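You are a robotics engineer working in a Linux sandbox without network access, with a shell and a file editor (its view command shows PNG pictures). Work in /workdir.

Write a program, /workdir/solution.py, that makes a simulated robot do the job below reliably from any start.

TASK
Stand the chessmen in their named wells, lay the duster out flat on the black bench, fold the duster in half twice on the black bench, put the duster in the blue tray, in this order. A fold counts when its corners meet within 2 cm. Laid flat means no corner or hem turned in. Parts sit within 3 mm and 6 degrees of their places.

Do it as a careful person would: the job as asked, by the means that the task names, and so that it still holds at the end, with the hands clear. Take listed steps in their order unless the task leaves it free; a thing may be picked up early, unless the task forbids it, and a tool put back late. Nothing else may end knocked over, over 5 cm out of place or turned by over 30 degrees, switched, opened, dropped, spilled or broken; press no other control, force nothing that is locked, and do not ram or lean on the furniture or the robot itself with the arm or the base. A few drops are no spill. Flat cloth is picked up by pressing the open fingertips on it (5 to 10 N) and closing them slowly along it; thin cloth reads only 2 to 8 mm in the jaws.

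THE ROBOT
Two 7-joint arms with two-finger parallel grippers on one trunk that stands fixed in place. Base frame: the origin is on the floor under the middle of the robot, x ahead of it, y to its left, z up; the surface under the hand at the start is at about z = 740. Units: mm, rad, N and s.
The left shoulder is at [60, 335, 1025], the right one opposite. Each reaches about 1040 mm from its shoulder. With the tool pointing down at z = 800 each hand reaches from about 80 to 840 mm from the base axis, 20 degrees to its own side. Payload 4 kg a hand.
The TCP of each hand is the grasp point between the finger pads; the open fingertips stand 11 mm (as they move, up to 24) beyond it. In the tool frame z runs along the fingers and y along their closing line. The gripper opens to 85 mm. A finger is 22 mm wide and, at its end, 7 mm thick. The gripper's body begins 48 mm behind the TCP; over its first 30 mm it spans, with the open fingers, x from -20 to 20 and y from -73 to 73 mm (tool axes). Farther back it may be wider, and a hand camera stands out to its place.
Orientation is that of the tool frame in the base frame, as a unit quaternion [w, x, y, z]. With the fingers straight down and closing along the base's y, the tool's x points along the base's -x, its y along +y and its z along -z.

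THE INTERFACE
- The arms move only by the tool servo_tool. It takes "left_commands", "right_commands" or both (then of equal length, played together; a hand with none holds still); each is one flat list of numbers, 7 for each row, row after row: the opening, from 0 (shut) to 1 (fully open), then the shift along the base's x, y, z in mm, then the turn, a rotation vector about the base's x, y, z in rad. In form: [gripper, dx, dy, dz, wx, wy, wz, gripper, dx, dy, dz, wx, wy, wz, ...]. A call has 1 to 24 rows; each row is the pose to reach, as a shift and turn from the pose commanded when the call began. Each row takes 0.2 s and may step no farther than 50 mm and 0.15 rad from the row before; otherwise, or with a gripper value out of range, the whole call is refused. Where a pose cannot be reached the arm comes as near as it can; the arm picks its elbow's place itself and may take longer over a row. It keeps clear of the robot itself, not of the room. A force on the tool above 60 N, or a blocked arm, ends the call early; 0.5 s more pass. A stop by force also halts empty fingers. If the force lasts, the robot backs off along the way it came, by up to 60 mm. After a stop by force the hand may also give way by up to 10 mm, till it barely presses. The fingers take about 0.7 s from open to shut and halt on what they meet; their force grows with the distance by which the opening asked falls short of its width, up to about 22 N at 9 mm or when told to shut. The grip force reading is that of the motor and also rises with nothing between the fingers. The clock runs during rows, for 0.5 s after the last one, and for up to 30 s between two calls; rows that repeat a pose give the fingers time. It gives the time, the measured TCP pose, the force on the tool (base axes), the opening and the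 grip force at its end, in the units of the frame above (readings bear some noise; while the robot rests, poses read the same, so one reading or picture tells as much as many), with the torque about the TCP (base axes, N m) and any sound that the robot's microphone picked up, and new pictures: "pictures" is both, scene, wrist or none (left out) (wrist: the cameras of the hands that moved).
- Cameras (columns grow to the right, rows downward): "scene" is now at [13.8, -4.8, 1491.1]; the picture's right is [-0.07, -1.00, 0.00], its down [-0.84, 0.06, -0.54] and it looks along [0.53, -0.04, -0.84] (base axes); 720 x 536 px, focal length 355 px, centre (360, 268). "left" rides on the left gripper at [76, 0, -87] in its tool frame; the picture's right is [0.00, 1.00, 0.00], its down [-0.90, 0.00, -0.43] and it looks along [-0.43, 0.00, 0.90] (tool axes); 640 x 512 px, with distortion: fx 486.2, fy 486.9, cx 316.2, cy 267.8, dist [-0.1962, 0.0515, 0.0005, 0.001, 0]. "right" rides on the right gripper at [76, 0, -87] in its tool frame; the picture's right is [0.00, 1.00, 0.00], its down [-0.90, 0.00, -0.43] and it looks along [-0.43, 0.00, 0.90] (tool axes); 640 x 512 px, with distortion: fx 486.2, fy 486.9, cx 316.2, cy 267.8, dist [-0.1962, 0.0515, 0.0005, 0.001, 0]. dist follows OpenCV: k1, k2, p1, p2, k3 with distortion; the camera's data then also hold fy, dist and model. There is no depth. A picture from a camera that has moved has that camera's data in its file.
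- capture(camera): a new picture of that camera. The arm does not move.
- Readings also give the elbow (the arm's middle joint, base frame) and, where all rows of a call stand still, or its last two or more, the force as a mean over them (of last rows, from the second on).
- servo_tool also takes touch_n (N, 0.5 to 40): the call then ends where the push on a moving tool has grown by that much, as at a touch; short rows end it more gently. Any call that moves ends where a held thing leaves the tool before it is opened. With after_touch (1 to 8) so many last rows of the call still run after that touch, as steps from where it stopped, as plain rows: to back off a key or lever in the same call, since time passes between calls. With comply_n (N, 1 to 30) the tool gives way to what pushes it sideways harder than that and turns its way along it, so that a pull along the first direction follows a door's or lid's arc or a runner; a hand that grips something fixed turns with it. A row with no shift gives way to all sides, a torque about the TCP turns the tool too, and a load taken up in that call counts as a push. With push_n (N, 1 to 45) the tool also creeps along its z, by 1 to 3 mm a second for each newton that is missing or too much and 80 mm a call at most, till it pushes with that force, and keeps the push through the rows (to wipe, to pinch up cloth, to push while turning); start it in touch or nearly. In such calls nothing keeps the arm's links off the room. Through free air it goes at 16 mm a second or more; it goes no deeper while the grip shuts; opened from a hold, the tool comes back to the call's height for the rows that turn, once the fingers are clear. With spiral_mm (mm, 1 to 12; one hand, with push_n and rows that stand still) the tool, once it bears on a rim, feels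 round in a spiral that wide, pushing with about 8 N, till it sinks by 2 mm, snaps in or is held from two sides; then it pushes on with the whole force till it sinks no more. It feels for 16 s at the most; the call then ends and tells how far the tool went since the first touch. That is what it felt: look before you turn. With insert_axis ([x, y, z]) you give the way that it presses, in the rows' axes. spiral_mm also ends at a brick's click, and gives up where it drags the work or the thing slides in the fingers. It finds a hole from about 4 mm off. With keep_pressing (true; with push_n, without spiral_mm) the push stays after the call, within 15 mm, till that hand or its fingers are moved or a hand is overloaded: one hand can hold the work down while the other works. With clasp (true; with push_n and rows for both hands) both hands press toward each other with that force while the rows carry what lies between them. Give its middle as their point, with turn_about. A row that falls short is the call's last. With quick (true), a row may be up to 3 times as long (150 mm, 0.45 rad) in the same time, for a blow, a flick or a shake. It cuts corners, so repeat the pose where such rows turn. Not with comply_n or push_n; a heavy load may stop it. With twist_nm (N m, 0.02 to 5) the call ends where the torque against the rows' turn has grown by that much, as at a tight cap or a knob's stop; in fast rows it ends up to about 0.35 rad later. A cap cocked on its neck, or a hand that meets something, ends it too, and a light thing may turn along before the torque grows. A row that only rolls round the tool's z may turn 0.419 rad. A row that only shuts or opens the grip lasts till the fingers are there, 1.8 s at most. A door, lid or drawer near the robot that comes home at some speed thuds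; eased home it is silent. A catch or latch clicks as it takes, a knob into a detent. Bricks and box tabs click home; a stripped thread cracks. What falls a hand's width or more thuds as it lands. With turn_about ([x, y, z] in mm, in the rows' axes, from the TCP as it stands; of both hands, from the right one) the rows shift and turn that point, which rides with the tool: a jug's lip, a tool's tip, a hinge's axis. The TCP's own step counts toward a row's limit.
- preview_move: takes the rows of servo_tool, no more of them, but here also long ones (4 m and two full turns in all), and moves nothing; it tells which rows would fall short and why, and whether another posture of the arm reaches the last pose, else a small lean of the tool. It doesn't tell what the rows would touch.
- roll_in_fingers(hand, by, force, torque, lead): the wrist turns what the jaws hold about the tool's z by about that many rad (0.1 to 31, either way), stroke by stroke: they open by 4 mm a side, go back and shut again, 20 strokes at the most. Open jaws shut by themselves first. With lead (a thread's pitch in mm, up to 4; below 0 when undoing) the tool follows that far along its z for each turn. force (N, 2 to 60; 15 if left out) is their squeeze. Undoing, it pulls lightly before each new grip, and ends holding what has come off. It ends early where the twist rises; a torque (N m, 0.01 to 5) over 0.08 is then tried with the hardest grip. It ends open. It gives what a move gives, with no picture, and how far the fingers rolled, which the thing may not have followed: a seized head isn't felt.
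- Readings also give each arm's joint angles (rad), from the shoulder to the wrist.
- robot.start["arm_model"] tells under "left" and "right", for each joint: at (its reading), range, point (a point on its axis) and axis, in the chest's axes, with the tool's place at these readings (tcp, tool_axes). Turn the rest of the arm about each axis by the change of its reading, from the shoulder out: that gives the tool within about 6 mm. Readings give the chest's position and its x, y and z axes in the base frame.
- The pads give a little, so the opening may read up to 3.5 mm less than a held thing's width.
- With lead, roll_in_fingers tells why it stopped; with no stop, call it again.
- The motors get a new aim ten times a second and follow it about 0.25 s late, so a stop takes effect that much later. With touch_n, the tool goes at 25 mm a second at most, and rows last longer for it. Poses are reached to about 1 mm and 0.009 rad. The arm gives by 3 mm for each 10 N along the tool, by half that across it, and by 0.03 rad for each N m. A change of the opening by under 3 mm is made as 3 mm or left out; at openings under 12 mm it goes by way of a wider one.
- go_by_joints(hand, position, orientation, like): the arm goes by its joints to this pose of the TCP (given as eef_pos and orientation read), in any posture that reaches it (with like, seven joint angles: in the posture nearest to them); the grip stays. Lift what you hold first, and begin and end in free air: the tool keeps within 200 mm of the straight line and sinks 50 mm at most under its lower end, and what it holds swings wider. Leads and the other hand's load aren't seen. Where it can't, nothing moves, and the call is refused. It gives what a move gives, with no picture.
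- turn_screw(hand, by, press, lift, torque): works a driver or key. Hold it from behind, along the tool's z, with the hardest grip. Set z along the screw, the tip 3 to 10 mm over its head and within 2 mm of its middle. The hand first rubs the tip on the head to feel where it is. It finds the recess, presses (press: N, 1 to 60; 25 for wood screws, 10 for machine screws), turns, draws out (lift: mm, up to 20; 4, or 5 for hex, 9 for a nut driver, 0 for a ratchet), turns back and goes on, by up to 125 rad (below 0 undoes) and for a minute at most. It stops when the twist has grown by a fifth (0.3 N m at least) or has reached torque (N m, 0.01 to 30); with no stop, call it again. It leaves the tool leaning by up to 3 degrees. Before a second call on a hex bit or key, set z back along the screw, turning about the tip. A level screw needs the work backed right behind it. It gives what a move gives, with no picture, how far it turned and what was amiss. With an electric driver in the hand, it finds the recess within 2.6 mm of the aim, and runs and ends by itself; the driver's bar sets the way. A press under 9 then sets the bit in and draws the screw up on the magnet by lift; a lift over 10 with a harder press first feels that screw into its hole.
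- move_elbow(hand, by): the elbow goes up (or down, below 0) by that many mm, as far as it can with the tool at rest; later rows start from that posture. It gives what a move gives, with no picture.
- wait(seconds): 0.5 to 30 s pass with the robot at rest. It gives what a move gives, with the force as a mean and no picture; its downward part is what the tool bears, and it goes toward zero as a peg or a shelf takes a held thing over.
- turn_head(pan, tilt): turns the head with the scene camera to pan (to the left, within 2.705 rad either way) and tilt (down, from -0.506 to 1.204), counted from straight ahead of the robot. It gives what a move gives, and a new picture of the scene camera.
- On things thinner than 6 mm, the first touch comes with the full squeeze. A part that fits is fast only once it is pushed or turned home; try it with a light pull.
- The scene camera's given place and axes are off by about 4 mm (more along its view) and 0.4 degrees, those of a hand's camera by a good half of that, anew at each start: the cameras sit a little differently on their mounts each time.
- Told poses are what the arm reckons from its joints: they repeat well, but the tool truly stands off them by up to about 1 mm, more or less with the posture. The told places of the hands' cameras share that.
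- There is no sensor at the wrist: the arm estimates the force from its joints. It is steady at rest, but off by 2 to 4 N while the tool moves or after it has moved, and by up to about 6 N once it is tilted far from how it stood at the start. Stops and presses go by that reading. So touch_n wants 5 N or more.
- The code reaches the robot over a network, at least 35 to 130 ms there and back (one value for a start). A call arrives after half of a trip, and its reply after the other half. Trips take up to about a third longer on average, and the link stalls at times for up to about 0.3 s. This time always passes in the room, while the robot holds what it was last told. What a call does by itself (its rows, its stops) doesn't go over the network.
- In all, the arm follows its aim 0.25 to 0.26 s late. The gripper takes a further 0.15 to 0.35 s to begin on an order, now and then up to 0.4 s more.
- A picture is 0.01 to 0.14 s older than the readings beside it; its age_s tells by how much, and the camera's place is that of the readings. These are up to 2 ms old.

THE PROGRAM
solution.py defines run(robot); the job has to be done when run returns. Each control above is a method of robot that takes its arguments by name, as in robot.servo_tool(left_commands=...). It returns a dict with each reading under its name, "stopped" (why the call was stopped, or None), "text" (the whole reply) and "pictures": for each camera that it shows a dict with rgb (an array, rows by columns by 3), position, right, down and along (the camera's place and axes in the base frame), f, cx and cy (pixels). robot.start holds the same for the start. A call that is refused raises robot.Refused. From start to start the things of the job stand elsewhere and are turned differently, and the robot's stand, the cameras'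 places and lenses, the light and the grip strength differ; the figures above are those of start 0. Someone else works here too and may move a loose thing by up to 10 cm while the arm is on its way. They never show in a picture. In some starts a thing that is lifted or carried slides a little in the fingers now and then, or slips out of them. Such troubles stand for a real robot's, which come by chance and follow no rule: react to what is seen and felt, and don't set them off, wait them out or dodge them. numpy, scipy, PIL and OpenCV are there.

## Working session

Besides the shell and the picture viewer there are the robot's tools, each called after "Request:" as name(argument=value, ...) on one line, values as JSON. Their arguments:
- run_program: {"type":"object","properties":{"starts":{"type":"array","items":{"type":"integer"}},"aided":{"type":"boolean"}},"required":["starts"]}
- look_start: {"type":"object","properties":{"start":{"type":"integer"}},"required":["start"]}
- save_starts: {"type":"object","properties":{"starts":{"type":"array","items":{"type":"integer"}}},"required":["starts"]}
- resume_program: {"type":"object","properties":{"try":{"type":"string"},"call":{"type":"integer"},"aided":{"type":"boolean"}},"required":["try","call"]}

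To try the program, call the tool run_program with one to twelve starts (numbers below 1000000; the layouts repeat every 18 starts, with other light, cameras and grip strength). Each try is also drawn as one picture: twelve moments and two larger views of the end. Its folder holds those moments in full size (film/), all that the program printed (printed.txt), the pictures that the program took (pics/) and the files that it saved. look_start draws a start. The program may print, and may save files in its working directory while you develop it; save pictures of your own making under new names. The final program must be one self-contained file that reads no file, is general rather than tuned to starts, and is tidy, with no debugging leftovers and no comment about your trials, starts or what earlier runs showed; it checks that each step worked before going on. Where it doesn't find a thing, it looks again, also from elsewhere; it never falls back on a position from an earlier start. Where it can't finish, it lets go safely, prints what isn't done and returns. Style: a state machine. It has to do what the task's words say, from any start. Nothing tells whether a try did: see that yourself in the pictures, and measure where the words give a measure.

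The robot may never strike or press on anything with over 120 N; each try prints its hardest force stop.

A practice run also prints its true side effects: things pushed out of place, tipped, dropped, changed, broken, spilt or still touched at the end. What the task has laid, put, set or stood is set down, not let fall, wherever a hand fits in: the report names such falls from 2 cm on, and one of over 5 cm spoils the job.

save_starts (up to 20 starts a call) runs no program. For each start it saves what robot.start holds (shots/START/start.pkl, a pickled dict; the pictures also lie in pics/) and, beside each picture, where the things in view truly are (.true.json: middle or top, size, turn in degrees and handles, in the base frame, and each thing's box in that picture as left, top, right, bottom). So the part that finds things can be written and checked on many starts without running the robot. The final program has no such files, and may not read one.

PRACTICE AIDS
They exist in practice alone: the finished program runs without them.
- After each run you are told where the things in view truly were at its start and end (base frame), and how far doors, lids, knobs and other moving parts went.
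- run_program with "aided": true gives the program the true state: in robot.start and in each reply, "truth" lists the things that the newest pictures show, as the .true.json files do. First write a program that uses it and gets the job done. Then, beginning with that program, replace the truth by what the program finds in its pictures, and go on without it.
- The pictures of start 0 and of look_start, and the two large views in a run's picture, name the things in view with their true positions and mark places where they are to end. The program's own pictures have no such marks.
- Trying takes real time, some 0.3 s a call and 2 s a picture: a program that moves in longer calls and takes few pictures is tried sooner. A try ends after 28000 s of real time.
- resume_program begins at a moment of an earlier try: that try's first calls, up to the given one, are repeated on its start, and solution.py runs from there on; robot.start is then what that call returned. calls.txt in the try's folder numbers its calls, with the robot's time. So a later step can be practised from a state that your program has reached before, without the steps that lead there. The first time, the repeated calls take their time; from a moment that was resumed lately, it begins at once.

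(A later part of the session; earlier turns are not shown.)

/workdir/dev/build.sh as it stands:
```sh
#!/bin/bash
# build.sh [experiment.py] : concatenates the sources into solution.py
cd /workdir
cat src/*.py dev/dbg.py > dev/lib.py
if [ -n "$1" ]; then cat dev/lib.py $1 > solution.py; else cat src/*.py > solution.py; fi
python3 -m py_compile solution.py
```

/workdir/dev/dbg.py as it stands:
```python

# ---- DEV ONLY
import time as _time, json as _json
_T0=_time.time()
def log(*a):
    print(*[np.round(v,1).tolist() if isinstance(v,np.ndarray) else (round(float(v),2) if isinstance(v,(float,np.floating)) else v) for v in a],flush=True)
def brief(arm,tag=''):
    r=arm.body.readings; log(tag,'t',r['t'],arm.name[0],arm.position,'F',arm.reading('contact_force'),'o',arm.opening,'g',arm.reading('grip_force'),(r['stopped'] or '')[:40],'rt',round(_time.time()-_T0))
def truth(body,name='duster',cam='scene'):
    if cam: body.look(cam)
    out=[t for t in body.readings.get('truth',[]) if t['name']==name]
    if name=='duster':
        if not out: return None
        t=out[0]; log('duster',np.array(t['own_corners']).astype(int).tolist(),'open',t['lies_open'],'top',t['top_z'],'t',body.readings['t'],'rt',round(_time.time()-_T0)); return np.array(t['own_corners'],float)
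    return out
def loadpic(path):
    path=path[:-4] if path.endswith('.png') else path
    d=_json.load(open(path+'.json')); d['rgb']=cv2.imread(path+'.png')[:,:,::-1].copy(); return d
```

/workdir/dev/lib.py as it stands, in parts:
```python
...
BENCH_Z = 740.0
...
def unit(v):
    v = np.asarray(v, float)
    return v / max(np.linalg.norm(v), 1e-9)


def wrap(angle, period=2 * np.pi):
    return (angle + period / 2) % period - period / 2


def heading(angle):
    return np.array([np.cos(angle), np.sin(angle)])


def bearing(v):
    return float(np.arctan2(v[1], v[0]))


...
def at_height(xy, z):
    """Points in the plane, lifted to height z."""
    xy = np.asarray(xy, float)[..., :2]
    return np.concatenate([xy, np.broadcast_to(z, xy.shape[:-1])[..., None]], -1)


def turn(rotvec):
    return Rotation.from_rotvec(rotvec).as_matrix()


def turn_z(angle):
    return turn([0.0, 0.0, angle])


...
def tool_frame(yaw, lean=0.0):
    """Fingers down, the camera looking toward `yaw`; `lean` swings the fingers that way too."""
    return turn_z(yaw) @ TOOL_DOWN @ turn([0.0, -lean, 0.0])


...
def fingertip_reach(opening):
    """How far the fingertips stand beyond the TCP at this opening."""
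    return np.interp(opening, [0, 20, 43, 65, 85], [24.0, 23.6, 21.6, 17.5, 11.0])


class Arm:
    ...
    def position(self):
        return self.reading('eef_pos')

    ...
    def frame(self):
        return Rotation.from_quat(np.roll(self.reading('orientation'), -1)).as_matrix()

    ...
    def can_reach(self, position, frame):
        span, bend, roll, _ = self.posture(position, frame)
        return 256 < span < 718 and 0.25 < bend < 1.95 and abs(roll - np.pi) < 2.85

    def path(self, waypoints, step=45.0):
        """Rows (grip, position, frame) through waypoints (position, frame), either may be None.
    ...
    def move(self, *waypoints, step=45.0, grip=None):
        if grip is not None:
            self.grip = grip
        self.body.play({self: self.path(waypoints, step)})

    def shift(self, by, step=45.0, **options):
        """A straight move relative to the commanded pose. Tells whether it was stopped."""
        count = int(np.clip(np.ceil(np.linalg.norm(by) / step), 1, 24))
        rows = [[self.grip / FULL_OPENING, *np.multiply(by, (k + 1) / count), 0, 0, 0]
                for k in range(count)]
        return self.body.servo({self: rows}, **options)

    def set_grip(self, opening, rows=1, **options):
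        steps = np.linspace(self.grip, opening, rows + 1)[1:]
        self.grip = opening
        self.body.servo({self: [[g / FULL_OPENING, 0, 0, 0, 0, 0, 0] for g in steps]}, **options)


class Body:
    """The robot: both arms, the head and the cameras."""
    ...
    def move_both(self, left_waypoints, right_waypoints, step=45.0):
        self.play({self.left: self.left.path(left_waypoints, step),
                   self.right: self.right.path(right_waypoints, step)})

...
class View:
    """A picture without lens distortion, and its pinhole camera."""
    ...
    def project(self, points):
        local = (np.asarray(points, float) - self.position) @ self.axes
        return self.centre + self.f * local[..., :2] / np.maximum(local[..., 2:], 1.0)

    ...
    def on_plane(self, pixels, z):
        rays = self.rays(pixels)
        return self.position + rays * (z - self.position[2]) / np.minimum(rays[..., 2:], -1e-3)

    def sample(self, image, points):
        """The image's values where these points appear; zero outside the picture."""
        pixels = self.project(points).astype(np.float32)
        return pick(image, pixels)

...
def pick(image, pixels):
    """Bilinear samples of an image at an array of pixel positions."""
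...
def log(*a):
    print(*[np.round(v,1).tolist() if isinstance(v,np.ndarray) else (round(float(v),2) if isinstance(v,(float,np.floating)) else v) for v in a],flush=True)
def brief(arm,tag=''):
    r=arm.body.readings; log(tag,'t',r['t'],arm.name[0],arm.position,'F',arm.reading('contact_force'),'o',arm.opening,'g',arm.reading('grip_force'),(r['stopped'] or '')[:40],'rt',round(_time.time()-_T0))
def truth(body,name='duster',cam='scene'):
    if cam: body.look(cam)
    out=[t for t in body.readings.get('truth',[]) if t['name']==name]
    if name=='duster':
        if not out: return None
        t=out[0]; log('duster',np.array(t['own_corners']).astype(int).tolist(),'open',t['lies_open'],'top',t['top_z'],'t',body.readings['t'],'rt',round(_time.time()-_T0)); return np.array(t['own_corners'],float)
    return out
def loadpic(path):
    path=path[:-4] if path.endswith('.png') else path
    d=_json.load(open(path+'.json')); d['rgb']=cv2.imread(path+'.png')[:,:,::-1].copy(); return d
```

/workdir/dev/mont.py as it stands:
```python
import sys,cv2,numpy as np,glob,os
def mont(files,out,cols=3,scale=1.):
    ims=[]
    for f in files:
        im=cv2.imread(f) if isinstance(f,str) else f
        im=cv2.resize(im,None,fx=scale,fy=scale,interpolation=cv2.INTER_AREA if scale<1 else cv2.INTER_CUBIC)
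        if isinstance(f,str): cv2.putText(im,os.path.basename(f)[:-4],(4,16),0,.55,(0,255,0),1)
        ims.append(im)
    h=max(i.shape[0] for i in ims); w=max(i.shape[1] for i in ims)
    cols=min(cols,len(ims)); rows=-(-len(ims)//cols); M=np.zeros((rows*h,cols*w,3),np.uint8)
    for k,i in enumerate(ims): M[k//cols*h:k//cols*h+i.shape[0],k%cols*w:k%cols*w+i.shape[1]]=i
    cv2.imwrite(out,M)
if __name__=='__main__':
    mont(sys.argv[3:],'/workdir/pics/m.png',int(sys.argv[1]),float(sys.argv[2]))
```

View /workdir/pics/m.png

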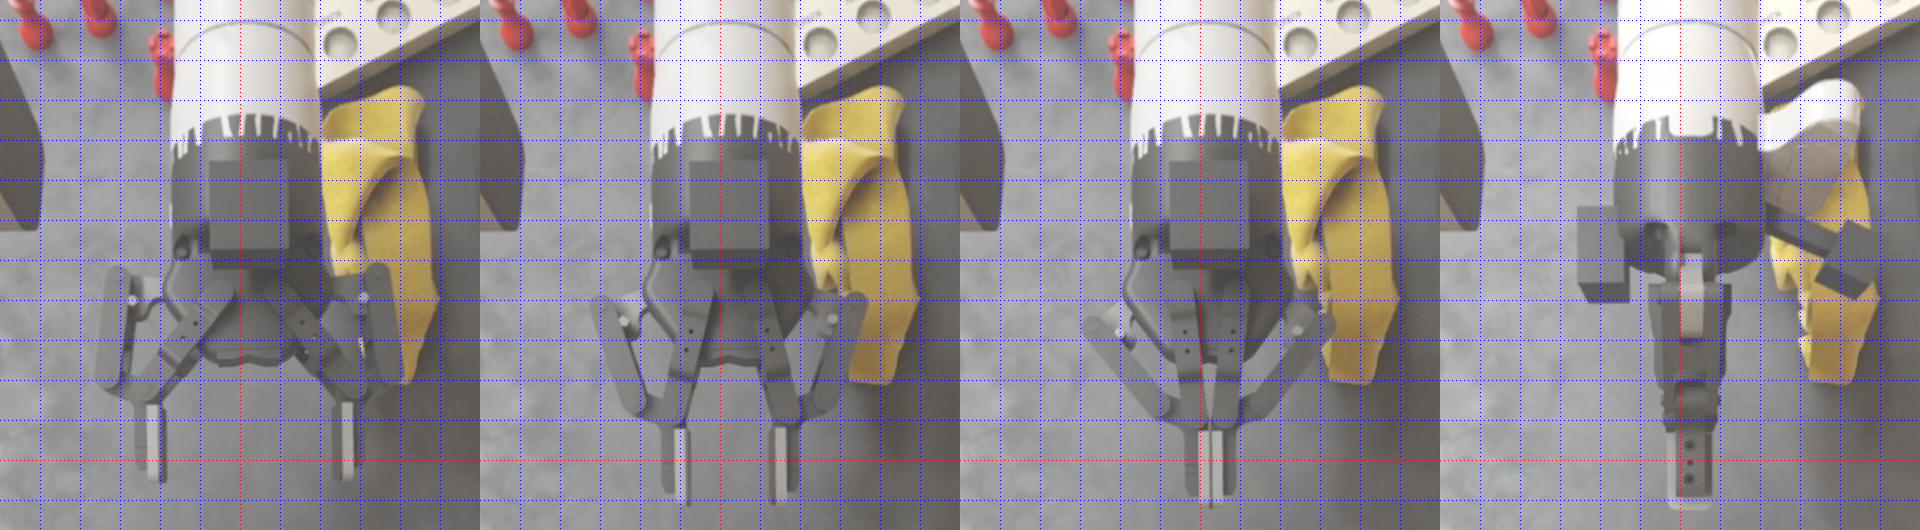

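```bash
cd /workdir && cat > dev/e.py <<'E'
def pinch(a,xy,yaw,o=40,z=741):
    F=tool_frame(yaw)
    a.move((at_height(xy,860),F),grip=o)
    a.move((at_height(xy,z+fingertip_reach(o)+5),F))
    a.shift([0,0,0],push_n=6); brief(a,'pressed')
    a.set_grip(0,rows=6,push_n=6); brief(a,'shut')
def run(robot):
    b=Body(robot); L,R=b.left,b.right
    b.move_both([([420,560,1050],tool_frame(1.57))],[([400,-400,1050],tool_frame(-1.57))])
    T=[t for t in robot.start['truth'] if t['name']=='tray'][0]['top']
    y0=T[1]+300
    C=truth(b); ctr=C.mean(0)
    k=2
    for it in range(3):
        d=unit((C[k]-ctr)[:2]); 
        yaw=bearing(d)
        if not R.can_reach(at_height(C[k],770),tool_frame(yaw)): yaw+=np.pi
        pinch(R,C[k][:2]-d*18,yaw)
        R.move((at_height(C[k][:2],950),None)); brief(R,'up')
        R.move(([520,y0-40,1120],tool_frame(-1.57))); truth(b)
        R.move(([580,y0-40,1050],None),([260,y0,775],None),step=30)
        R.set_grip(50); R.move(([260,y0,900],None),([400,-400,1050],None))
        C=truth(b); ctr=C.mean(0); k=int(np.argmax(C[:,0]))
E
dev/build.sh dev/e.py
```

```text
(no output)
```

Request:
run_program(starts=[2,10,9,7], aided=true)

```text
start 2: the program crashed; ended at 25 s after 8 calls; force stops 0; side effects: none; picture: runs/008_start2/film.png
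truly, at the start (base frame, mm): cream show stand middle [536.0, 348.0, 752.0], turned -153.0 degrees; red bishop middle [384.0, 375.0, 771.0], turned -88.0 degrees; red queen middle [285.0, 439.0, 779.0], turned -148.0 degrees; red king middle [308.0, 561.0, 786.0], turned -20.0 degrees; red bishop middle [270.0, 332.0, 771.0], turned 26.0 degrees; red rook middle [381.0, 543.0, 766.0], turned 86.0 degrees; red knight middle [494.0, 529.0, 769.0], turned -169.0 degrees; red knight middle [326.0, 343.0, 769.0], turned 58.0 degrees; red rook middle [386.0, 286.0, 766.0], turned -3.0 degrees; duster middle [566.0, 137.0, 760.0], its own corners [[603.0, 106.0, 741.0], [564.0, 43.0, 741.0], [525.0, 126.0, 773.0], [602.0, 208.0, 741.0]], 22% lying open; tray top [440.0, -280.0, 744.0], turned -90.0 degrees; leaflet middle [841.0, 344.0, 873.0], turned -87.0 degrees; blue tray middle [440.0, -280.0, 751.0], turned -90.0 degrees
truly, at the end (base frame, mm): cream show stand middle [536.0, 348.0, 752.0], turned -153.0 degrees; red bishop middle [384.0, 375.0, 771.0], turned -88.0 degrees; red queen middle [285.0, 439.0, 779.0], turned -148.0 degrees; red king middle [308.0, 561.0, 786.0], turned -20.0 degrees; red bishop middle [270.0, 332.0, 771.0], turned 26.0 degrees; red rook middle [381.0, 543.0, 766.0], turned 86.0 degrees; red knight middle [494.0, 529.0, 769.0], turned -169.0 degrees; red knight middle [326.0, 343.0, 769.0], turned 58.0 degrees; red rook middle [386.0, 286.0, 766.0], turned -3.0 degrees; duster middle [559.0, 137.0, 755.0], its own corners [[607.0, 108.0, 741.0], [556.0, 42.0, 741.0], [513.0, 127.0, 763.0], [594.0, 207.0, 741.0]], 23% lying open; black bench top [610.0, 80.0, 740.0], turned -90.0 degrees; tray top [440.0, -280.0, 744.0], turned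 -90.0 degrees; leaflet middle [841.0, 344.0, 873.0], turned -87.0 degrees; blue tray middle [440.0, -280.0, 751.0], turned -90.0 degrees
duster [[603, 106, 741], [564, 43, 741], [525, 126, 773], [602, 208, 741]] open 0.22 top 798.0 t 8.1 rt 7
pressed t 15.0 r [542.0, 125.3, 765.4] F [1.1, -0.9, -0.1] o 40.0 g 0.1  rt 18
shut t 23.4 r [542.9, 126.7, 766.3] F [0.3, 1.0, 5.9] o 7.6 g 4.6  rt 48
Traceback (most recent call last):
  File "solution.py", line 333, in run
    R.move((at_height(C[k][:2],950),None)); brief(R,'up')
    ~~~~~~^^^^^^^^^^^^^^^^^^^^^^^^^^^^^^^^
  File "solution.py", line 162, in move
    self.body.play({self: self.path(waypoints, step)})
    ~~~~~~~~~~~~~~^^^^^^^^^^^^^^^^^^^^^^^^^^^^^^^^^^^^
  File "solution.py", line 218, in play
    raise Setback(f'the {arm.name} hand did not arrive: {why}')
<run_path>.Setback: the right hand did not arrive: stopped in row 4 (right hand): the held thing left the tool; the commanded pose is now the measured one

start 10: the program crashed; ended at 20 s after 8 calls; force stops 0; side effects: cm cloth is still touched; picture: runs/008_start10/film.png
truly, at the start (base frame, mm): cream show stand middle [645.0, 318.0, 752.0], turned 180.0 degrees; red bishop middle [412.0, 392.0, 771.0], turned 2.0 degrees; red queen middle [506.0, 383.0, 779.0], turned 70.0 degrees; red king middle [460.0, 197.0, 786.0], turned 65.0 degrees; red bishop middle [368.0, 519.0, 771.0], turned 100.0 degrees; red rook middle [705.0, 491.0, 766.0], turned 147.0 degrees; red knight middle [600.0, 443.0, 769.0], turned -2.0 degrees; red knight middle [356.0, 406.0, 769.0], turned 142.0 degrees; red rook middle [438.0, 316.0, 766.0], turned -98.0 degrees; duster middle [616.0, 141.0, 761.0], its own corners [[672.0, 88.0, 743.0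], [597.0, 54.0, 741.0], [575.0, 158.0, 761.0], [673.0, 214.0, 741.0]], 20% lying open; black bench top [710.0, 30.0, 740.0], turned -90.0 degrees; tray top [540.0, -330.0, 744.0], turned -90.0 degrees; blue tray middle [540.0, -330.0, 751.0], turned -90.0 degrees
truly, at the end (base frame, mm): cream show stand middle [645.0, 318.0, 752.0], turned 180.0 degrees; red bishop middle [412.0, 392.0, 771.0], turned 2.0 degrees; red queen middle [506.0, 383.0, 779.0], turned 70.0 degrees; red king middle [460.0, 197.0, 786.0], turned 65.0 degrees; red bishop middle [368.0, 519.0, 771.0], turned 100.0 degrees; red rook middle [705.0, 491.0, 766.0], turned 147.0 degrees; red knight middle [600.0, 443.0, 769.0], turned -2.0 degrees; red knight middle [356.0, 406.0, 769.0], turned 142.0 degrees; red rook middle [438.0, 316.0, 766.0], turned -98.0 degrees; duster middle [605.0, 147.0, 792.0], its own corners [[671.0, 69.0, 742.0], [574.0, 123.0, 771.0], [520.0, 158.0, 815.0], [643.0, 227.0, 741.0]], 21% lying open; black bench top [710.0, 30.0, 740.0], turned -90.0 degrees; leaflet middle [932.0, 282.0, 873.0], turned -107.0 degrees
duster [[672, 88, 743], [597, 54, 741], [575, 158, 761], [673, 214, 741]] open 0.2 top 811.0 t 8.0 rt 7
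pressed t 14.0 r [591.4, 151.0, 769.3] F [-0.2, 0.0, 2.8] o 40.1 g 0.7  rt 16
shut t 17.7 r [591.4, 151.3, 768.5] F [-0.3, 1.6, 6.6] o 2.1 g 25.9  rt 32
Traceback (most recent call last):
  File "solution.py", line 333, in run
    R.move((at_height(C[k][:2],950),None)); brief(R,'up')
    ~~~~~~^^^^^^^^^^^^^^^^^^^^^^^^^^^^^^^^
  File "solution.py", line 162, in move
    self.body.play({self: self.path(waypoints, step)})
    ~~~~~~~~~~~~~~^^^^^^^^^^^^^^^^^^^^^^^^^^^^^^^^^^^^
  File "solution.py", line 218, in play
    raise Setback(f'the {arm.name} hand did not arrive: {why}')
<run_path>.Setback: the right hand did not arrive: out of reach

start 9: the program crashed; ended at 22 s after 8 calls; force stops 0; side effects: none; picture: runs/008_start9/film.png
truly, at the start (base frame, mm): cream show stand middle [606.0, 384.0, 752.0], turned 102.0 degrees; red bishop middle [561.0, 210.0, 771.0], turned 140.0 degrees; red queen middle [504.0, 190.0, 779.0], turned -166.0 degrees; red king middle [443.0, 491.0, 786.0], turned -154.0 degrees; red bishop middle [480.0, 419.0, 771.0], turned -158.0 degrees; red rook middle [338.0, 318.0, 766.0], turned 92.0 degrees; red knight middle [382.0, 205.0, 769.0], turned 85.0 degrees; red knight middle [294.0, 192.0, 769.0], turned 20.0 degrees; red rook middle [323.0, 542.0, 766.0], turned 6.0 degrees; duster middle [589.0, 49.0, 760.0], its own corners [[657.0, 11.0, 741.0], [589.0, -54.0, 741.0], [529.0, 66.0, 741.0], [620.0, 142.0, 741.0]], 22% lying open; black bench top [660.0, 30.0, 740.0], turned -90.0 degrees; tray top [490.0, -330.0, 744.0], turned -90.0 degrees; blue tray middle [490.0, -330.0, 751.0], turned -90.0 degrees; leaflet middle [886.0, 236.0, 873.0], turned -82.0 degrees
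truly, at the end (base frame, mm): cream show stand middle [606.0, 384.0, 752.0], turned 102.0 degrees; red bishop middle [561.0, 210.0, 771.0], turned 140.0 degrees; red queen middle [504.0, 190.0, 779.0], turned -166.0 degrees; red king middle [443.0, 491.0, 786.0], turned -154.0 degrees; red bishop middle [480.0, 419.0, 771.0], turned -158.0 degrees; red rook middle [338.0, 318.0, 766.0], turned 92.0 degrees; red knight middle [382.0, 205.0, 769.0], turned 85.0 degrees; red knight middle [294.0, 192.0, 769.0], turned 20.0 degrees; red rook middle [323.0, 542.0, 766.0], turned 6.0 degrees; duster middle [590.0, 43.0, 756.0], its own corners [[658.0, 4.0, 744.0], [587.0, -47.0, 741.0], [535.0, 60.0, 741.0], [611.0, 131.0, 741.0]], 23% lying open; tray top [490.0, -330.0, 744.0], turned -90.0 degrees; leaflet middle [886.0, 236.0, 873.0], turned -82.0 degrees; blue tray middle [490.0, -330.0, 751.0], turned -90.0 degrees
duster [[657, 11, 741], [589, -54, 741], [529, 66, 741], [620, 142, 741]] open 0.22 top 802.0 t 8.0 rt 6
pressed t 13.5 r [546.9, 60.5, 767.1] F [-1.2, -1.2, 0.8] o 40.0 g 0.0  rt 14
shut t 21.2 r [546.8, 60.3, 765.8] F [-0.3, -0.9, 5.9] o 0.0 g 15.3  rt 35
Traceback (most recent call last):
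  File "solution.py", line 333, in run
    R.move((at_height(C[k][:2],950),None)); brief(R,'up')
    ~~~~~~^^^^^^^^^^^^^^^^^^^^^^^^^^^^^^^^
  File "solution.py", line 162, in move
    self.body.play({self: self.path(waypoints, step)})
    ~~~~~~~~~~~~~~^^^^^^^^^^^^^^^^^^^^^^^^^^^^^^^^^^^^
  File "solution.py", line 218, in play
    raise Setback(f'the {arm.name} hand did not arrive: {why}')
<run_path>.Setback: the right hand did not arrive: stopped in row 3 (right hand): the held thing left the tool; the commanded pose is now the measured one

start 7: the program ran to its end; ended at 88 s after 37 calls; force stops 0; side effects: none; picture: runs/008_start7/film.png
truly, at the start (base frame, mm): cream show stand middle [552.0, 364.0, 752.0], turned -156.0 degrees; red bishop middle [311.0, 402.0, 771.0], turned 77.0 degrees; red queen middle [526.0, 179.0, 779.0], turned 151.0 degrees; red king middle [375.0, 319.0, 786.0], turned 57.0 degrees; red bishop middle [324.0, 131.0, 771.0], turned 97.0 degrees; red rook middle [376.0, 421.0, 766.0], turned 127.0 degrees; red knight middle [421.0, 92.0, 769.0], turned 98.0 degrees; red knight middle [590.0, 197.0, 769.0], turned 94.0 degrees; red rook middle [385.0, 155.0, 766.0], turned 93.0 degrees; duster middle [537.0, -66.0, 763.0], its own corners [[577.0, -82.0, 747.0], [545.0, -154.0, 741.0], [491.0, -85.0, 741.0], [558.0, 34.0, 741.0]], 19% lying open; black bench top [660.0, -70.0, 740.0], turned -90.0 degrees; tray top [490.0, -430.0, 744.0], turned -90.0 degrees; leaflet middle [839.0, 207.0, 873.0], turned -76.0 degrees
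truly, at the end (base frame, mm): cream show stand middle [552.0, 364.0, 752.0], turned -156.0 degrees; red bishop middle [311.0, 402.0, 771.0], turned 77.0 degrees; red queen middle [526.0, 179.0, 779.0], turned 151.0 degrees; red king middle [375.0, 319.0, 786.0], turned 57.0 degrees; red bishop middle [324.0, 131.0, 771.0], turned 97.0 degrees; red rook middle [376.0, 421.0, 766.0], turned 127.0 degrees; red knight middle [421.0, 92.0, 769.0], turned 98.0 degrees; red knight middle [590.0, 197.0, 769.0], turned 94.0 degrees; red rook middle [385.0, 155.0, 766.0], turned 93.0 degrees; duster middle [428.0, -118.0, 746.0], its own corners [[237.0, -133.0, 754.0], [478.0, -268.0, 741.0], [459.0, -9.0, 741.0], [441.0, -185.0, 741.0]], 51% lying open; black bench top [660.0, -70.0, 740.0], turned -90.0 degrees; tray top [490.0, -430.0, 744.0], turned -90.0 degrees; blue tray middle [490.0, -430.0, 751.0], turned -90.0 degrees
duster [[577, -82, 747], [545, -154, 741], [491, -85, 741], [558, 34, 741]] open 0.19 top 809.0 t 3.0 rt 4
pressed t 7.9 r [508.0, -80.7, 766.3] F [0.6, 0.5, -0.3] o 39.4 g 0.2  rt 13
shut t 16.5 r [508.6, -79.5, 766.1] F [-0.6, 1.7, 5.7] o 6.1 g 4.6  rt 44
up t 18.3 r [489.6, -86.6, 945.4] F [-0.4, 0.2, 1.5] o 2.7 g 21.0  rt 53
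duster [[541, -129, 907], [579, -147, 988], [529, -195, 1011], [508, -95, 946]] open 0.12 top 1128.0 t 20.9 rt 64
duster [[450, -118, 745], [387, -125, 749], [332, -149, 746], [365, -84, 741]] open 0.24 top 779.0 t 29.8 rt 91
pressed t 36.5 r [431.9, -117.3, 765.9] F [0.6, 0.9, 0.8] o 40.5 g 0.1  rt 97
shut t 43.5 r [432.7, -116.6, 765.1] F [1.3, 1.6, 6.3] o 3.1 g 2.3  rt 110
up t 45.1 r [449.4, -118.6, 947.6] F [0.8, 0.7, -0.3] o 2.0 g 21.0  rt 117
duster [[520, -189, 1104], [578, -139, 838], [481, -86, 830], [518, -215, 864]] open 0.14 top 1104.0 t 48.1 rt 127
duster [[246, -131, 756], [476, -270, 741], [477, -25, 741], [440, -187, 741]] open 0.49 top 780.0 t 57.4 rt 145
pressed t 66.9 r [468.8, -42.0, 766.2] F [0.9, 0.5, 1.4] o 40.1 g 0.0  rt 151
shut t 70.1 r [470.0, -42.3, 765.8] F [0.8, -0.3, 5.4] o 0.0 g 16.8  rt 156
up t 71.8 r [474.9, -25.4, 946.9] F [0.4, -0.5, -0.9] o 0.0 g 16.7  rt 158
duster [[240, -137, 754], [477, -268, 741], [459, -9, 741], [441, -185, 741]] open 0.49 top 774.0 t 78.4 rt 163
duster [[237, -133, 754], [478, -268, 741], [459, -9, 741], [441, -185, 741]] open 0.51 top 775.0 t 87.7 rt 171
```

```bash
cd /workdir; ls runs | tail -4
```

```text
008_start10
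008_start2
008_start7
008_start9
```

```bash
cd /workdir; python3 - <<'E'
import sys,glob,cv2; sys.path.insert(0,'dev')
from mont import mont
fs=sorted(glob.glob('runs/008_start7/pics/*scene.png'))[1:6]
ims=[cv2.imread(f)[60:380,240:560] for f in fs]
mont(ims,'pics/m.png',5,1.2)
E
ls runs/008_start9/film | head -20; ls src dev
```

```text
00_0s.png
01_0s.png
02_8s.png
03_8s.png
04_8s.png
05_8s.png
06_13s.png
07_13s.png
08_21s.png
09_21s.png
10_22s.png
11_22s.png
dev:
__pycache__
build.sh
dbg.py
e.py
lib.py
mont.py
show.sh
xlib.py

src:
a_head.py
b_arm.py
c_view.py
```

View /workdir/pics/m.png

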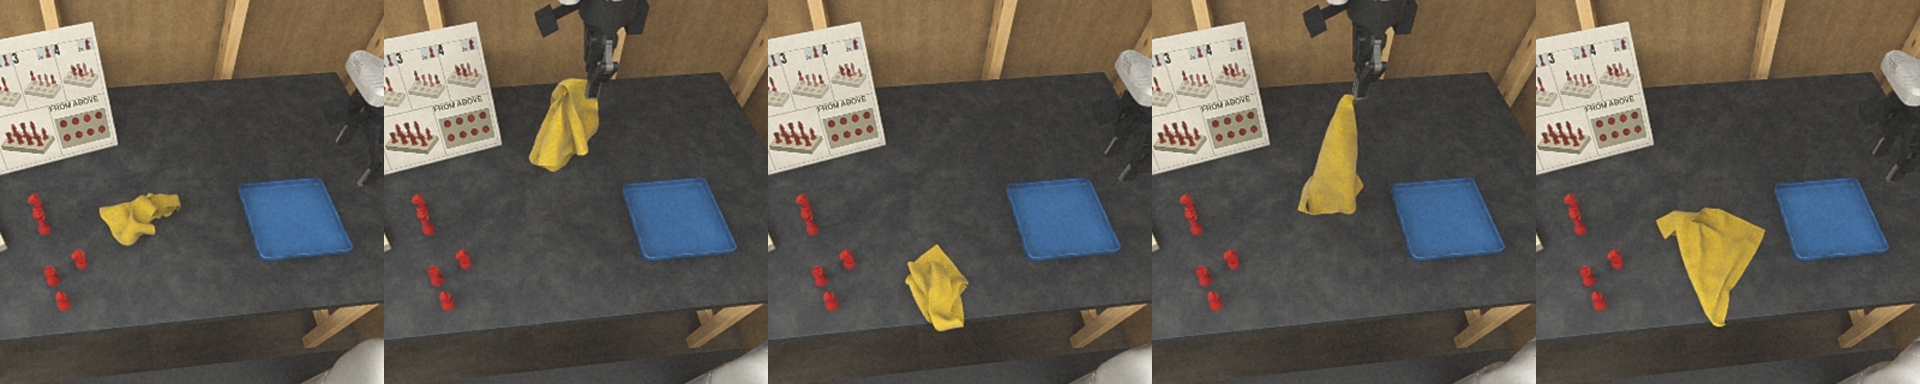

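```bash
cd /workdir
cat > src/d_colour.py <<'E'

def channels(view):
    return cv2.GaussianBlur(view.rgb.astype(np.float32), (0, 0), 0.6).transpose(2, 0, 1)


def cleaned(mask, smallest):
    """The mask without specks and pinholes of fewer pixels than `smallest`."""
    for _ in range(2):
        _, labels, stats, _ = cv2.connectedComponentsWithStats(mask.astype(np.uint8))
        mask = ~(mask & (stats[:, cv2.CC_STAT_AREA] >= smallest)[labels])
    return mask


def red_mask(view):
    r, g, b = channels(view)
    excess = r - np.maximum(g, b)
    core = cleaned((excess > 0.42 * r) & (excess > 20) & (g - b < 0.2 * excess), 6)
    plateau = cv2.dilate(np.where(core, excess, 0), np.ones((5, 5)))
    glint = (np.minimum(g, b) > 75) & (excess > 0.12 * r + 8) & (g - b < 0.45 * excess)
    grown = core | glint | ((plateau > 0) & (excess > 0.5 * plateau))
    mask = ndimage.binary_propagation(core, mask=grown & (ndimage.distance_transform_edt(~core) < 9))
    return cleaned(mask & (glint | (excess > 0.45 * plateau)), 25) & view.valid


def yellow_mask(view):
    r, g, b = channels(view)
    return cleaned((g - b > 0.42 * g) & (g - b > 18) & (g > 0.68 * r), 25) & view.valid


def blue_mask(view):
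    r, g, b = channels(view)
    return cleaned((b - r > 0.35 * b) & (b - r > 25), 25) & view.valid


def paleness(view):
    """Log brightness of the weakest colour: high on the stand and the leaflet."""
    return np.log(channels(view).min(0) + 10)


def signed_distance(mask):
    """Pixels to the mask's outline, negative inside."""
    def distance(m):
        return cv2.distanceTransform(m.astype(np.uint8), cv2.DIST_L2, cv2.DIST_MASK_PRECISE)
    field = np.where(mask, 0.5 - distance(mask), distance(~mask) - 0.5)
    return cv2.GaussianBlur(field.astype(np.float32), (0, 0), 1.0)


def grow(mask, radius):
    size = 2 * int(radius) + 1
    disc = cv2.getStructuringElement(cv2.MORPH_ELLIPSE, (size, size))
    return cv2.dilate(mask.astype(np.uint8), disc) > 0


def blobs(mask, smallest=1):
    """The mask's connected parts as arrays of pixels, the largest first."""
    count, labels, stats, _ = cv2.connectedComponentsWithStats(mask.astype(np.uint8))
    order = sorted(range(1, count), key=lambda k: -stats[k, cv2.CC_STAT_AREA])
    return [np.argwhere(labels == k)[:, ::-1] for k in order
            if stats[k, cv2.CC_STAT_AREA] >= smallest]


def silhouette(view, parts):
    """The pixels covered by convex parts, each given by its vertices."""
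    mask = np.zeros(view.valid.shape, np.uint8)
    for part in parts:
        pixels = np.clip(view.project(part), -4000, 4000)
        cv2.fillConvexPoly(mask, cv2.convexHull(np.round(pixels * 8).astype(np.int32)), 1, shift=3)
    return mask > 0


class Plan:
    """A square grid over part of the bench; rows run along x, columns along y."""

    def __init__(self, low, high, cell):
        self.low, self.cell = np.array(low, float), cell
        axes = [np.arange(a, b, cell) for a, b in zip(low, high)]
        self.points = np.stack(np.meshgrid(*axes, indexing='ij'), -1)
        self.shape = self.points.shape[:2]

    def of(self, view, image, z=BENCH_Z):
        return view.sample(image, at_height(self.points, z))

    def pixels(self, xy):
        return ((np.asarray(xy, float)[..., :2] - self.low) / self.cell)[..., ::-1]

    def places(self, pixels):
        return self.low + self.cell * np.asarray(pixels, float)[..., ::-1]

    def value(self, image, xy):
        return pick(image, self.pixels(xy))

E
cat > src/e_chess.py <<'E'

# ---------------------------------------------------------------- chessmen

def turned(*profile):
    """A convex turned part from (radius, height) pairs."""
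    ring = heading(np.arange(28) * np.pi / 14).T
    return np.concatenate([at_height(radius * ring, z) for radius, z in profile])


def block(xs, ys, zs):
    return np.array(list(itertools.product(xs, ys, zs)), float)


def slab(half_thickness, *outline):
    return np.array([(x, y, z) for x, z in outline for y in (-half_thickness, half_thickness)])


def ball(radius, centre):
    angles = np.linspace(0.3, np.pi - 0.3, 5)
    return turned(*zip(radius * np.sin(angles), radius * np.cos(angles))) + centre


def around(part, count):
    return [part @ turn_z(2 * np.pi * k / count).T for k in range(count)]


def shaft(collar):
    return [turned((12.6, 0), (14, 1.5), (14, 9), (9.3, 16)), turned((9.3, 16), (7.1, 22)),
            turned((7.1, 22), (6.7, collar)), turned((10.3, collar), (10.3, collar + 3))]


class Kind:
    """A kind of chessman: its shape, and where the fingertips go to hold it."""

    def __init__(self, name, count, parts, tip_height, width, facets):
        self.name, self.count, self.parts = name, count, parts
        self.tip_height, self.width = tip_height, width
        self.facets = facets  # how many equivalent ways it can face; 0 for any
        self.points = np.concatenate(parts)
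        self.height = self.points[:, 2].max()


KINDS = {kind.name: kind for kind in (
    Kind('KING', 1, [*shaft(54), turned((7.3, 57), (11.1, 72), (6, 75)),
                     block((-2.2, 2.2), (-2.2, 2.2), (75, 92)),
                     block((-6.5, 6.5), (-2.2, 2.2), (82.5, 87))], 48, 22, 0),
    Kind('QUEEN', 1, [*shaft(50), turned((7.3, 53), (11.1, 68), (4, 71.5)), ball(3.3, (0, 0, 74.5)),
                      turned((11, 69), (10.3, 71))], 44, 22, 0),
    Kind('BISHOP', 2, [*shaft(39), turned((5.2, 42), (8.2, 49), (7.2, 55), (2, 63))], 31, 20.6, 0),
    Kind('KNIGHT', 2, [turned((12.6, 0), (14, 1.5), (14, 9), (10, 15)),
                       slab(7, (8, 15), (-8.5, 15), (-10.3, 36), (-6, 52), (0, 58)),
                       slab(6, (0, 53), (4, 53.5), (16.2, 42), (15, 36.5), (11.5, 34), (0, 39))],
         32, 14, 1),
    Kind('ROOK', 2, [turned((12.6, 0), (14, 1.5), (14, 9), (9.7, 15)), turned((9.7, 15), (8.5, 36)),
                     turned((8.5, 36), (11.2, 40), (11.2, 47)),
                     *around(block((7, 11), (-3.2, 3.2), (47, 52)), 4)], 33, 22.4, 0))}


class Man:
    """A chessman; `position` is the middle of its foot, and it faces along its frame's x."""

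    def __init__(self, kind, position, frame):
        self.kind, self.position, self.frame = kind, np.array(position, float), frame
        self.misfit = np.inf

    @property
    def upright(self):
        return self.frame[2, 2] > 0.95

    @property
    def facing(self):
        return bearing(self.frame[:, 0])

    def place(self, points):
        return self.position + np.asarray(points, float) @ self.frame.T

    @property
    def parts(self):
        return [self.place(part) for part in self.kind.parts]

    @property
    def middle(self):
        return self.place([0, 0, self.kind.height / 2])

    def moved(self, shift, rotvec):
        return Man(self.kind, self.position + shift, turn(rotvec) @ self.frame)

    def rim(self, view):
        """Points of its own frame that make up its outline in this view."""
        hulls, points = [], []
        for part in self.kind.parts:
            pixels = view.project(self.place(part))
            order = cv2.convexHull(pixels.astype(np.float32), returnPoints=False)[:, 0]
            corners, following = pixels[order], np.roll(pixels[order], -1, 0)
            lengths = np.linalg.norm(following - corners, axis=1) + 1e-9
            normals = (following - corners)[:, ::-1] * [1, -1] / lengths[:, None]
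            normals *= np.sign(np.sum(normals * (corners - corners.mean(0))))
            hulls.append((normals, np.sum(normals * corners, 1)))
            marks = np.append(0, np.cumsum(lengths))
            spots = np.linspace(0, marks[-1], int(np.clip(marks[-1] / 2.5, 8, 120)), endpoint=False)
            loop = part[np.append(order, order[0])]
            points.append(np.stack([np.interp(spots, marks, c) for c in loop.T], 1))
        points = np.concatenate(points)
        pixels = view.project(self.place(points))
        depth = np.min([(pixels @ normals.T - offsets).max(1) for normals, offsets in hulls], 0)
        return points[depth > -0.25]


class RedView:
    """A view with the outline of everything red in it; `hidden` marks what covers the scene."""

    def __init__(self, view, hidden=None):
        self.view, self.mask = view, red_mask(view)
        self.distance = signed_distance(self.mask)
        self.clear = ~grow(~view.valid if hidden is None else hidden | ~view.valid, 3)

    def gaps(self, points):
        """How far points stand outside the red outline, in mm."""
        scale = np.linalg.norm(points - self.view.position, axis=1) / self.view.f
        return self.view.sample(self.distance, points) * scale


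def fit_man(man, red_views, freedom, rounds=3, stiffness=0.0):
    """Fits a chessman to red outlines. `freedom` has a row (shift, turn) for each way it may move."""
    freedom = np.asarray(freedom, float)
    total = np.zeros(len(freedom))
    for softness in np.geomspace(2.5, 0.5, rounds):
        rims = [man.rim(red.view) for red in red_views]
        whole = sum(map(len, rims))
        rims = [rim[red.view.sample(red.clear, man.place(rim)) > 0.99]
                for red, rim in zip(red_views, rims)]
        if sum(map(len, rims)) < max(0.3 * whole, 20):
            man.misfit = np.inf
            return man

        def gaps(amounts):
            trial = man.moved(*np.split(amounts @ freedom, 2))
            return np.concatenate([red.gaps(trial.place(rim)) for red, rim in zip(red_views, rims)])

        amounts = np.zeros(len(freedom))
        for _ in range(6):
            now = gaps(amounts)
            slopes = np.stack([gaps(amounts + e) - gaps(amounts - e)
                               for e in 0.25 * np.eye(len(freedom))], 1) / 0.5
            weighted = slopes.T / (1 + (now / softness) ** 2)
            hold = np.diag(np.broadcast_to(stiffness, len(freedom)))
            amounts -= np.linalg.solve(weighted @ slopes + hold + 0.3 * np.eye(len(freedom)),
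                                       weighted @ now + hold @ (total + amounts))
        misfit = np.minimum(np.abs(gaps(amounts)), 3.0).mean()
        total += amounts
        man = man.moved(*np.split(amounts @ freedom, 2))
        man.misfit = misfit
    return man


SLIDING = [[1, 0, 0, 0, 0, 0], [0, 1, 0, 0, 0, 0], [0, 0, 0, 0, 0, 0.07]]


def standing_men(red, pixels, kinds, floor=BENCH_Z):
    """Fits of each kind, standing, to a red blob; the best first."""
    spots = red.view.on_plane(pixels, floor + 4)[:, :2]
    nadir = red.view.position[:2]
    ranges = np.linalg.norm(spots - nadir, axis=1)
    near_end = spots[ranges < ranges.min() + 26].mean(0)
    fits = []
    for kind in kinds:
        for facing in np.arange(0, 2 * np.pi, np.pi / 4) if kind.name == 'KNIGHT' else [0.0]:
            man = Man(kind, at_height(near_end, floor), turn_z(facing))
            fits.append(fit_man(man, [red], SLIDING))
    return sorted(fits, key=lambda man: man.misfit)

E
cat > dev/t_pieces.py <<'E'
import sys,glob,json,time; sys.path.insert(0,'/workdir/dev')
from lib import *
from mont import mont
ims=[]
for s in range(18):
    f=f'/workdir/shots/{s}/pics/000_left'
    v=View(loadpic(f)); red=RedView(v); T=[t for t in json.load(open(f+'.true.json'))['things'] if t['name'].startswith('red')]
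    im=v.rgb[:,:,::-1].copy()
    for px in blobs(red.mask,150):
        if not red.clear[px[:,1],px[:,0]].all(): continue
        c=v.on_plane(px.mean(0),770)
        if not T: continue
        t=min(T,key=lambda t:np.linalg.norm(np.array(t['centre'])-c))
        if np.linalg.norm(np.array(t['centre'])-c)>40: continue
        t0=time.time();F=standing_men(red,px,KINDS.values()); m=F[0]; o=[x for x in F if x.kind is not m.kind][0]
        obl=np.degrees(np.arctan2(np.linalg.norm(m.position[:2]-v.position[:2]),v.position[2]-770))
        print(s,t['name'][4:],m.kind.name,'OK ' if m.kind.name.lower()==t['name'][4:] else 'BAD',round(m.misfit,2),o.kind.name,round(o.misfit,2),'obl',round(obl),np.round(m.position[:2]-t['centre'][:2],1),round(np.degrees(wrap(m.facing-np.radians(t['yaw'])))) if m.kind.name=='KNIGHT' else '',round(time.time()-t0,1))
        u=v.project(m.middle).astype(int); crop=cv2.getRectSubPix(im,(90,90),(float(u[0]),float(u[1]))); crop=cv2.resize(crop,None,fx=2,fy=2)
        mk=cv2.resize(cv2.getRectSubPix(red.mask.astype(np.uint8)*255,(90,90),(float(u[0]),float(u[1]))),None,fx=2,fy=2)
        cs,_=cv2.findContours((mk>127).astype(np.uint8),cv2.RETR_LIST,cv2.CHAIN_APPROX_NONE); cv2.drawContours(crop,cs,-1,(255,255,0),1)
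        for p in v.project(m.place(m.rim(v))): q=((p-u+45)*2).astype(int); cv2.circle(crop,tuple(q.tolist()),0,(0,255,0),-1)
        ims.append(crop)
mont(ims[:30],'/workdir/pics/m.png',10)
E
dev/build.sh dev/e.py; python3 dev/t_pieces.py
```

```text
0 queen QUEEN OK  0.34 KING 0.88 obl 31 [-0.3 -1.8]  0.2
0 knight KNIGHT OK  0.41 BISHOP 0.85 obl 19 [ 0.  -2.1] -3 0.2
0 king KING OK  0.28 QUEEN 0.49 obl 12 [0.4 0.2]  0.2
0 knight KNIGHT OK  0.22 BISHOP 0.59 obl 10 [-0.3 -0.9] -1 0.2
1 knight KNIGHT OK  0.92 BISHOP 1.48 obl 31 [ 0.8 -3.6] 1 0.2
1 rook ROOK OK  0.42 KNIGHT 0.76 obl 36 [ 0.7 -1.8]  0.2
2 knight BISHOP BAD 0.29 KNIGHT 0.31 obl 10 [-2.1  1.5]  0.2
3 bishop BISHOP OK  0.24 KNIGHT 0.54 obl 23 [-1.3 -0.2]  0.2
3 rook ROOK OK  0.29 BISHOP 0.83 obl 24 [-1.  -0.2]  0.2
4 rook ROOK OK  0.29 BISHOP 0.78 obl 19 [0.5 0.8]  0.2
4 rook ROOK OK  0.28 BISHOP 0.77 obl 23 [-0.2  0.2]  0.2
4 bishop BISHOP OK  0.34 KNIGHT 0.43 obl 19 [-0.   0.1]  0.2
5 bishop BISHOP OK  0.32 KNIGHT 0.63 obl 23 [ 0.4 -1.5]  0.2
5 queen QUEEN OK  0.34 KING 0.51 obl 13 [-0.9  0.6]  0.2
5 knight KNIGHT OK  0.42 BISHOP 0.88 obl 29 [-3.6 -1. ] 2 0.2
5 knight KNIGHT OK  0.27 BISHOP 0.49 obl 20 [-0.1 -0.2] -1 0.2
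6 bishop BISHOP OK  0.2 KNIGHT 0.45 obl 20 [-3.1 -1. ]  0.2
7 knight KNIGHT OK  0.33 BISHOP 0.8 obl 25 [ 3.1 -3. ] -1 0.2
7 queen QUEEN OK  0.42 KING 0.63 obl 23 [ 2.5 -1.9]  0.2
7 knight KNIGHT OK  0.28 BISHOP 0.86 obl 29 [ 2.  -3.3] -4 0.2
8 rook ROOK OK  0.31 BISHOP 0.97 obl 19 [ 1.7 -3.5]  0.2
8 bishop BISHOP OK  0.26 KNIGHT 0.5 obl 22 [ 1.3 -2.4]  0.2
8 king KING OK  0.37 QUEEN 0.62 obl 31 [ 0.3 -3.9]  0.2
8 queen KING BAD 0.23 QUEEN 0.3 obl 10 [ 1.5 -3.2]  0.2
8 bishop BISHOP OK  0.19 KNIGHT 0.43 obl 22 [ 0.6 -3.1]  0.2
9 bishop BISHOP OK  0.48 ROOK 0.76 obl 15 [-2.3 -0.3]  0.2
10 king KING OK  0.59 QUEEN 0.77 obl 30 [-0.  2.]  0.2
10 bishop BISHOP OK  0.28 KNIGHT 0.38 obl 14 [0.  1.3]  0.2
10 queen KING BAD 0.39 QUEEN 0.43 obl 17 [-0.2  1.6]  0.2
10 rook ROOK OK  0.31 KNIGHT 1.03 obl 16 [0.4 1.9]  0.2
10 rook ROOK OK  0.5 KNIGHT 0.77 obl 39 [-0.2  1.5]  0.2
10 bishop BISHOP OK  0.12 KNIGHT 0.25 obl 5 [0.1 1.4]  0.2
10 knight KNIGHT OK  0.21 BISHOP 0.66 obl 28 [-0.7  1.4] 1 0.2
11 rook ROOK OK  0.68 KNIGHT 1.08 obl 26 [-0.6  1.3]  0.2
11 rook ROOK OK  0.49 QUEEN 1.19 obl 15 [0.  0.8]  0.2
11 knight KNIGHT OK  0.23 ROOK 0.72 obl 27 [-1.3  1. ] -2 0.2
11 king QUEEN BAD 0.68 KNIGHT 0.83 obl 36 [0.9 1.3]  0.2
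11 bishop BISHOP OK  0.3 KNIGHT 0.59 obl 35 [0.2 1.3]  0.2
12 king KING OK  0.53 QUEEN 0.64 obl 27 [-1.6  0.4]  0.2
12 knight KNIGHT OK  0.26 BISHOP 0.82 obl 21 [-2.9 -0.5] -1 0.2
12 bishop BISHOP OK  0.18 KNIGHT 0.25 obl 8 [-3.1  0.9]  0.2
13 king QUEEN BAD 1.19 KING 1.25 obl 9 [ 0.9 -0.7]  0.2
14 king KING OK  0.51 QUEEN 0.72 obl 24 [ 3.2 -2.3]  0.2
14 rook ROOK OK  0.41 QUEEN 0.92 obl 12 [ 2.5 -2.8]  0.2
15 rook ROOK OK  0.72 KNIGHT 1.04 obl 25 [-3.2  1.1]  0.2
15 king KING OK  0.61 QUEEN 0.63 obl 1 [-3.1 -0.2]  0.2
16 bishop BISHOP OK  0.59 KNIGHT 0.71 obl 24 [-4.6  4.2]  0.2
16 queen KING BAD 0.59 QUEEN 0.84 obl 13 [-4.7  3.3]  0.2
16 rook ROOK OK  0.55 QUEEN 1.03 obl 12 [-4.5  1.8]  0.2
16 rook ROOK OK  0.37 QUEEN 1.01 obl 14 [-4.5  2.2]  0.2
16 bishop BISHOP OK  0.42 KNIGHT 0.48 obl 4 [-4.1  3.2]  0.2
17 queen KING BAD 0.33 QUEEN 0.46 obl 15 [-1.2 -2.3]  0.2
17 rook ROOK OK  0.27 KNIGHT 1.06 obl 12 [-1.3 -3.1]  0.2
```

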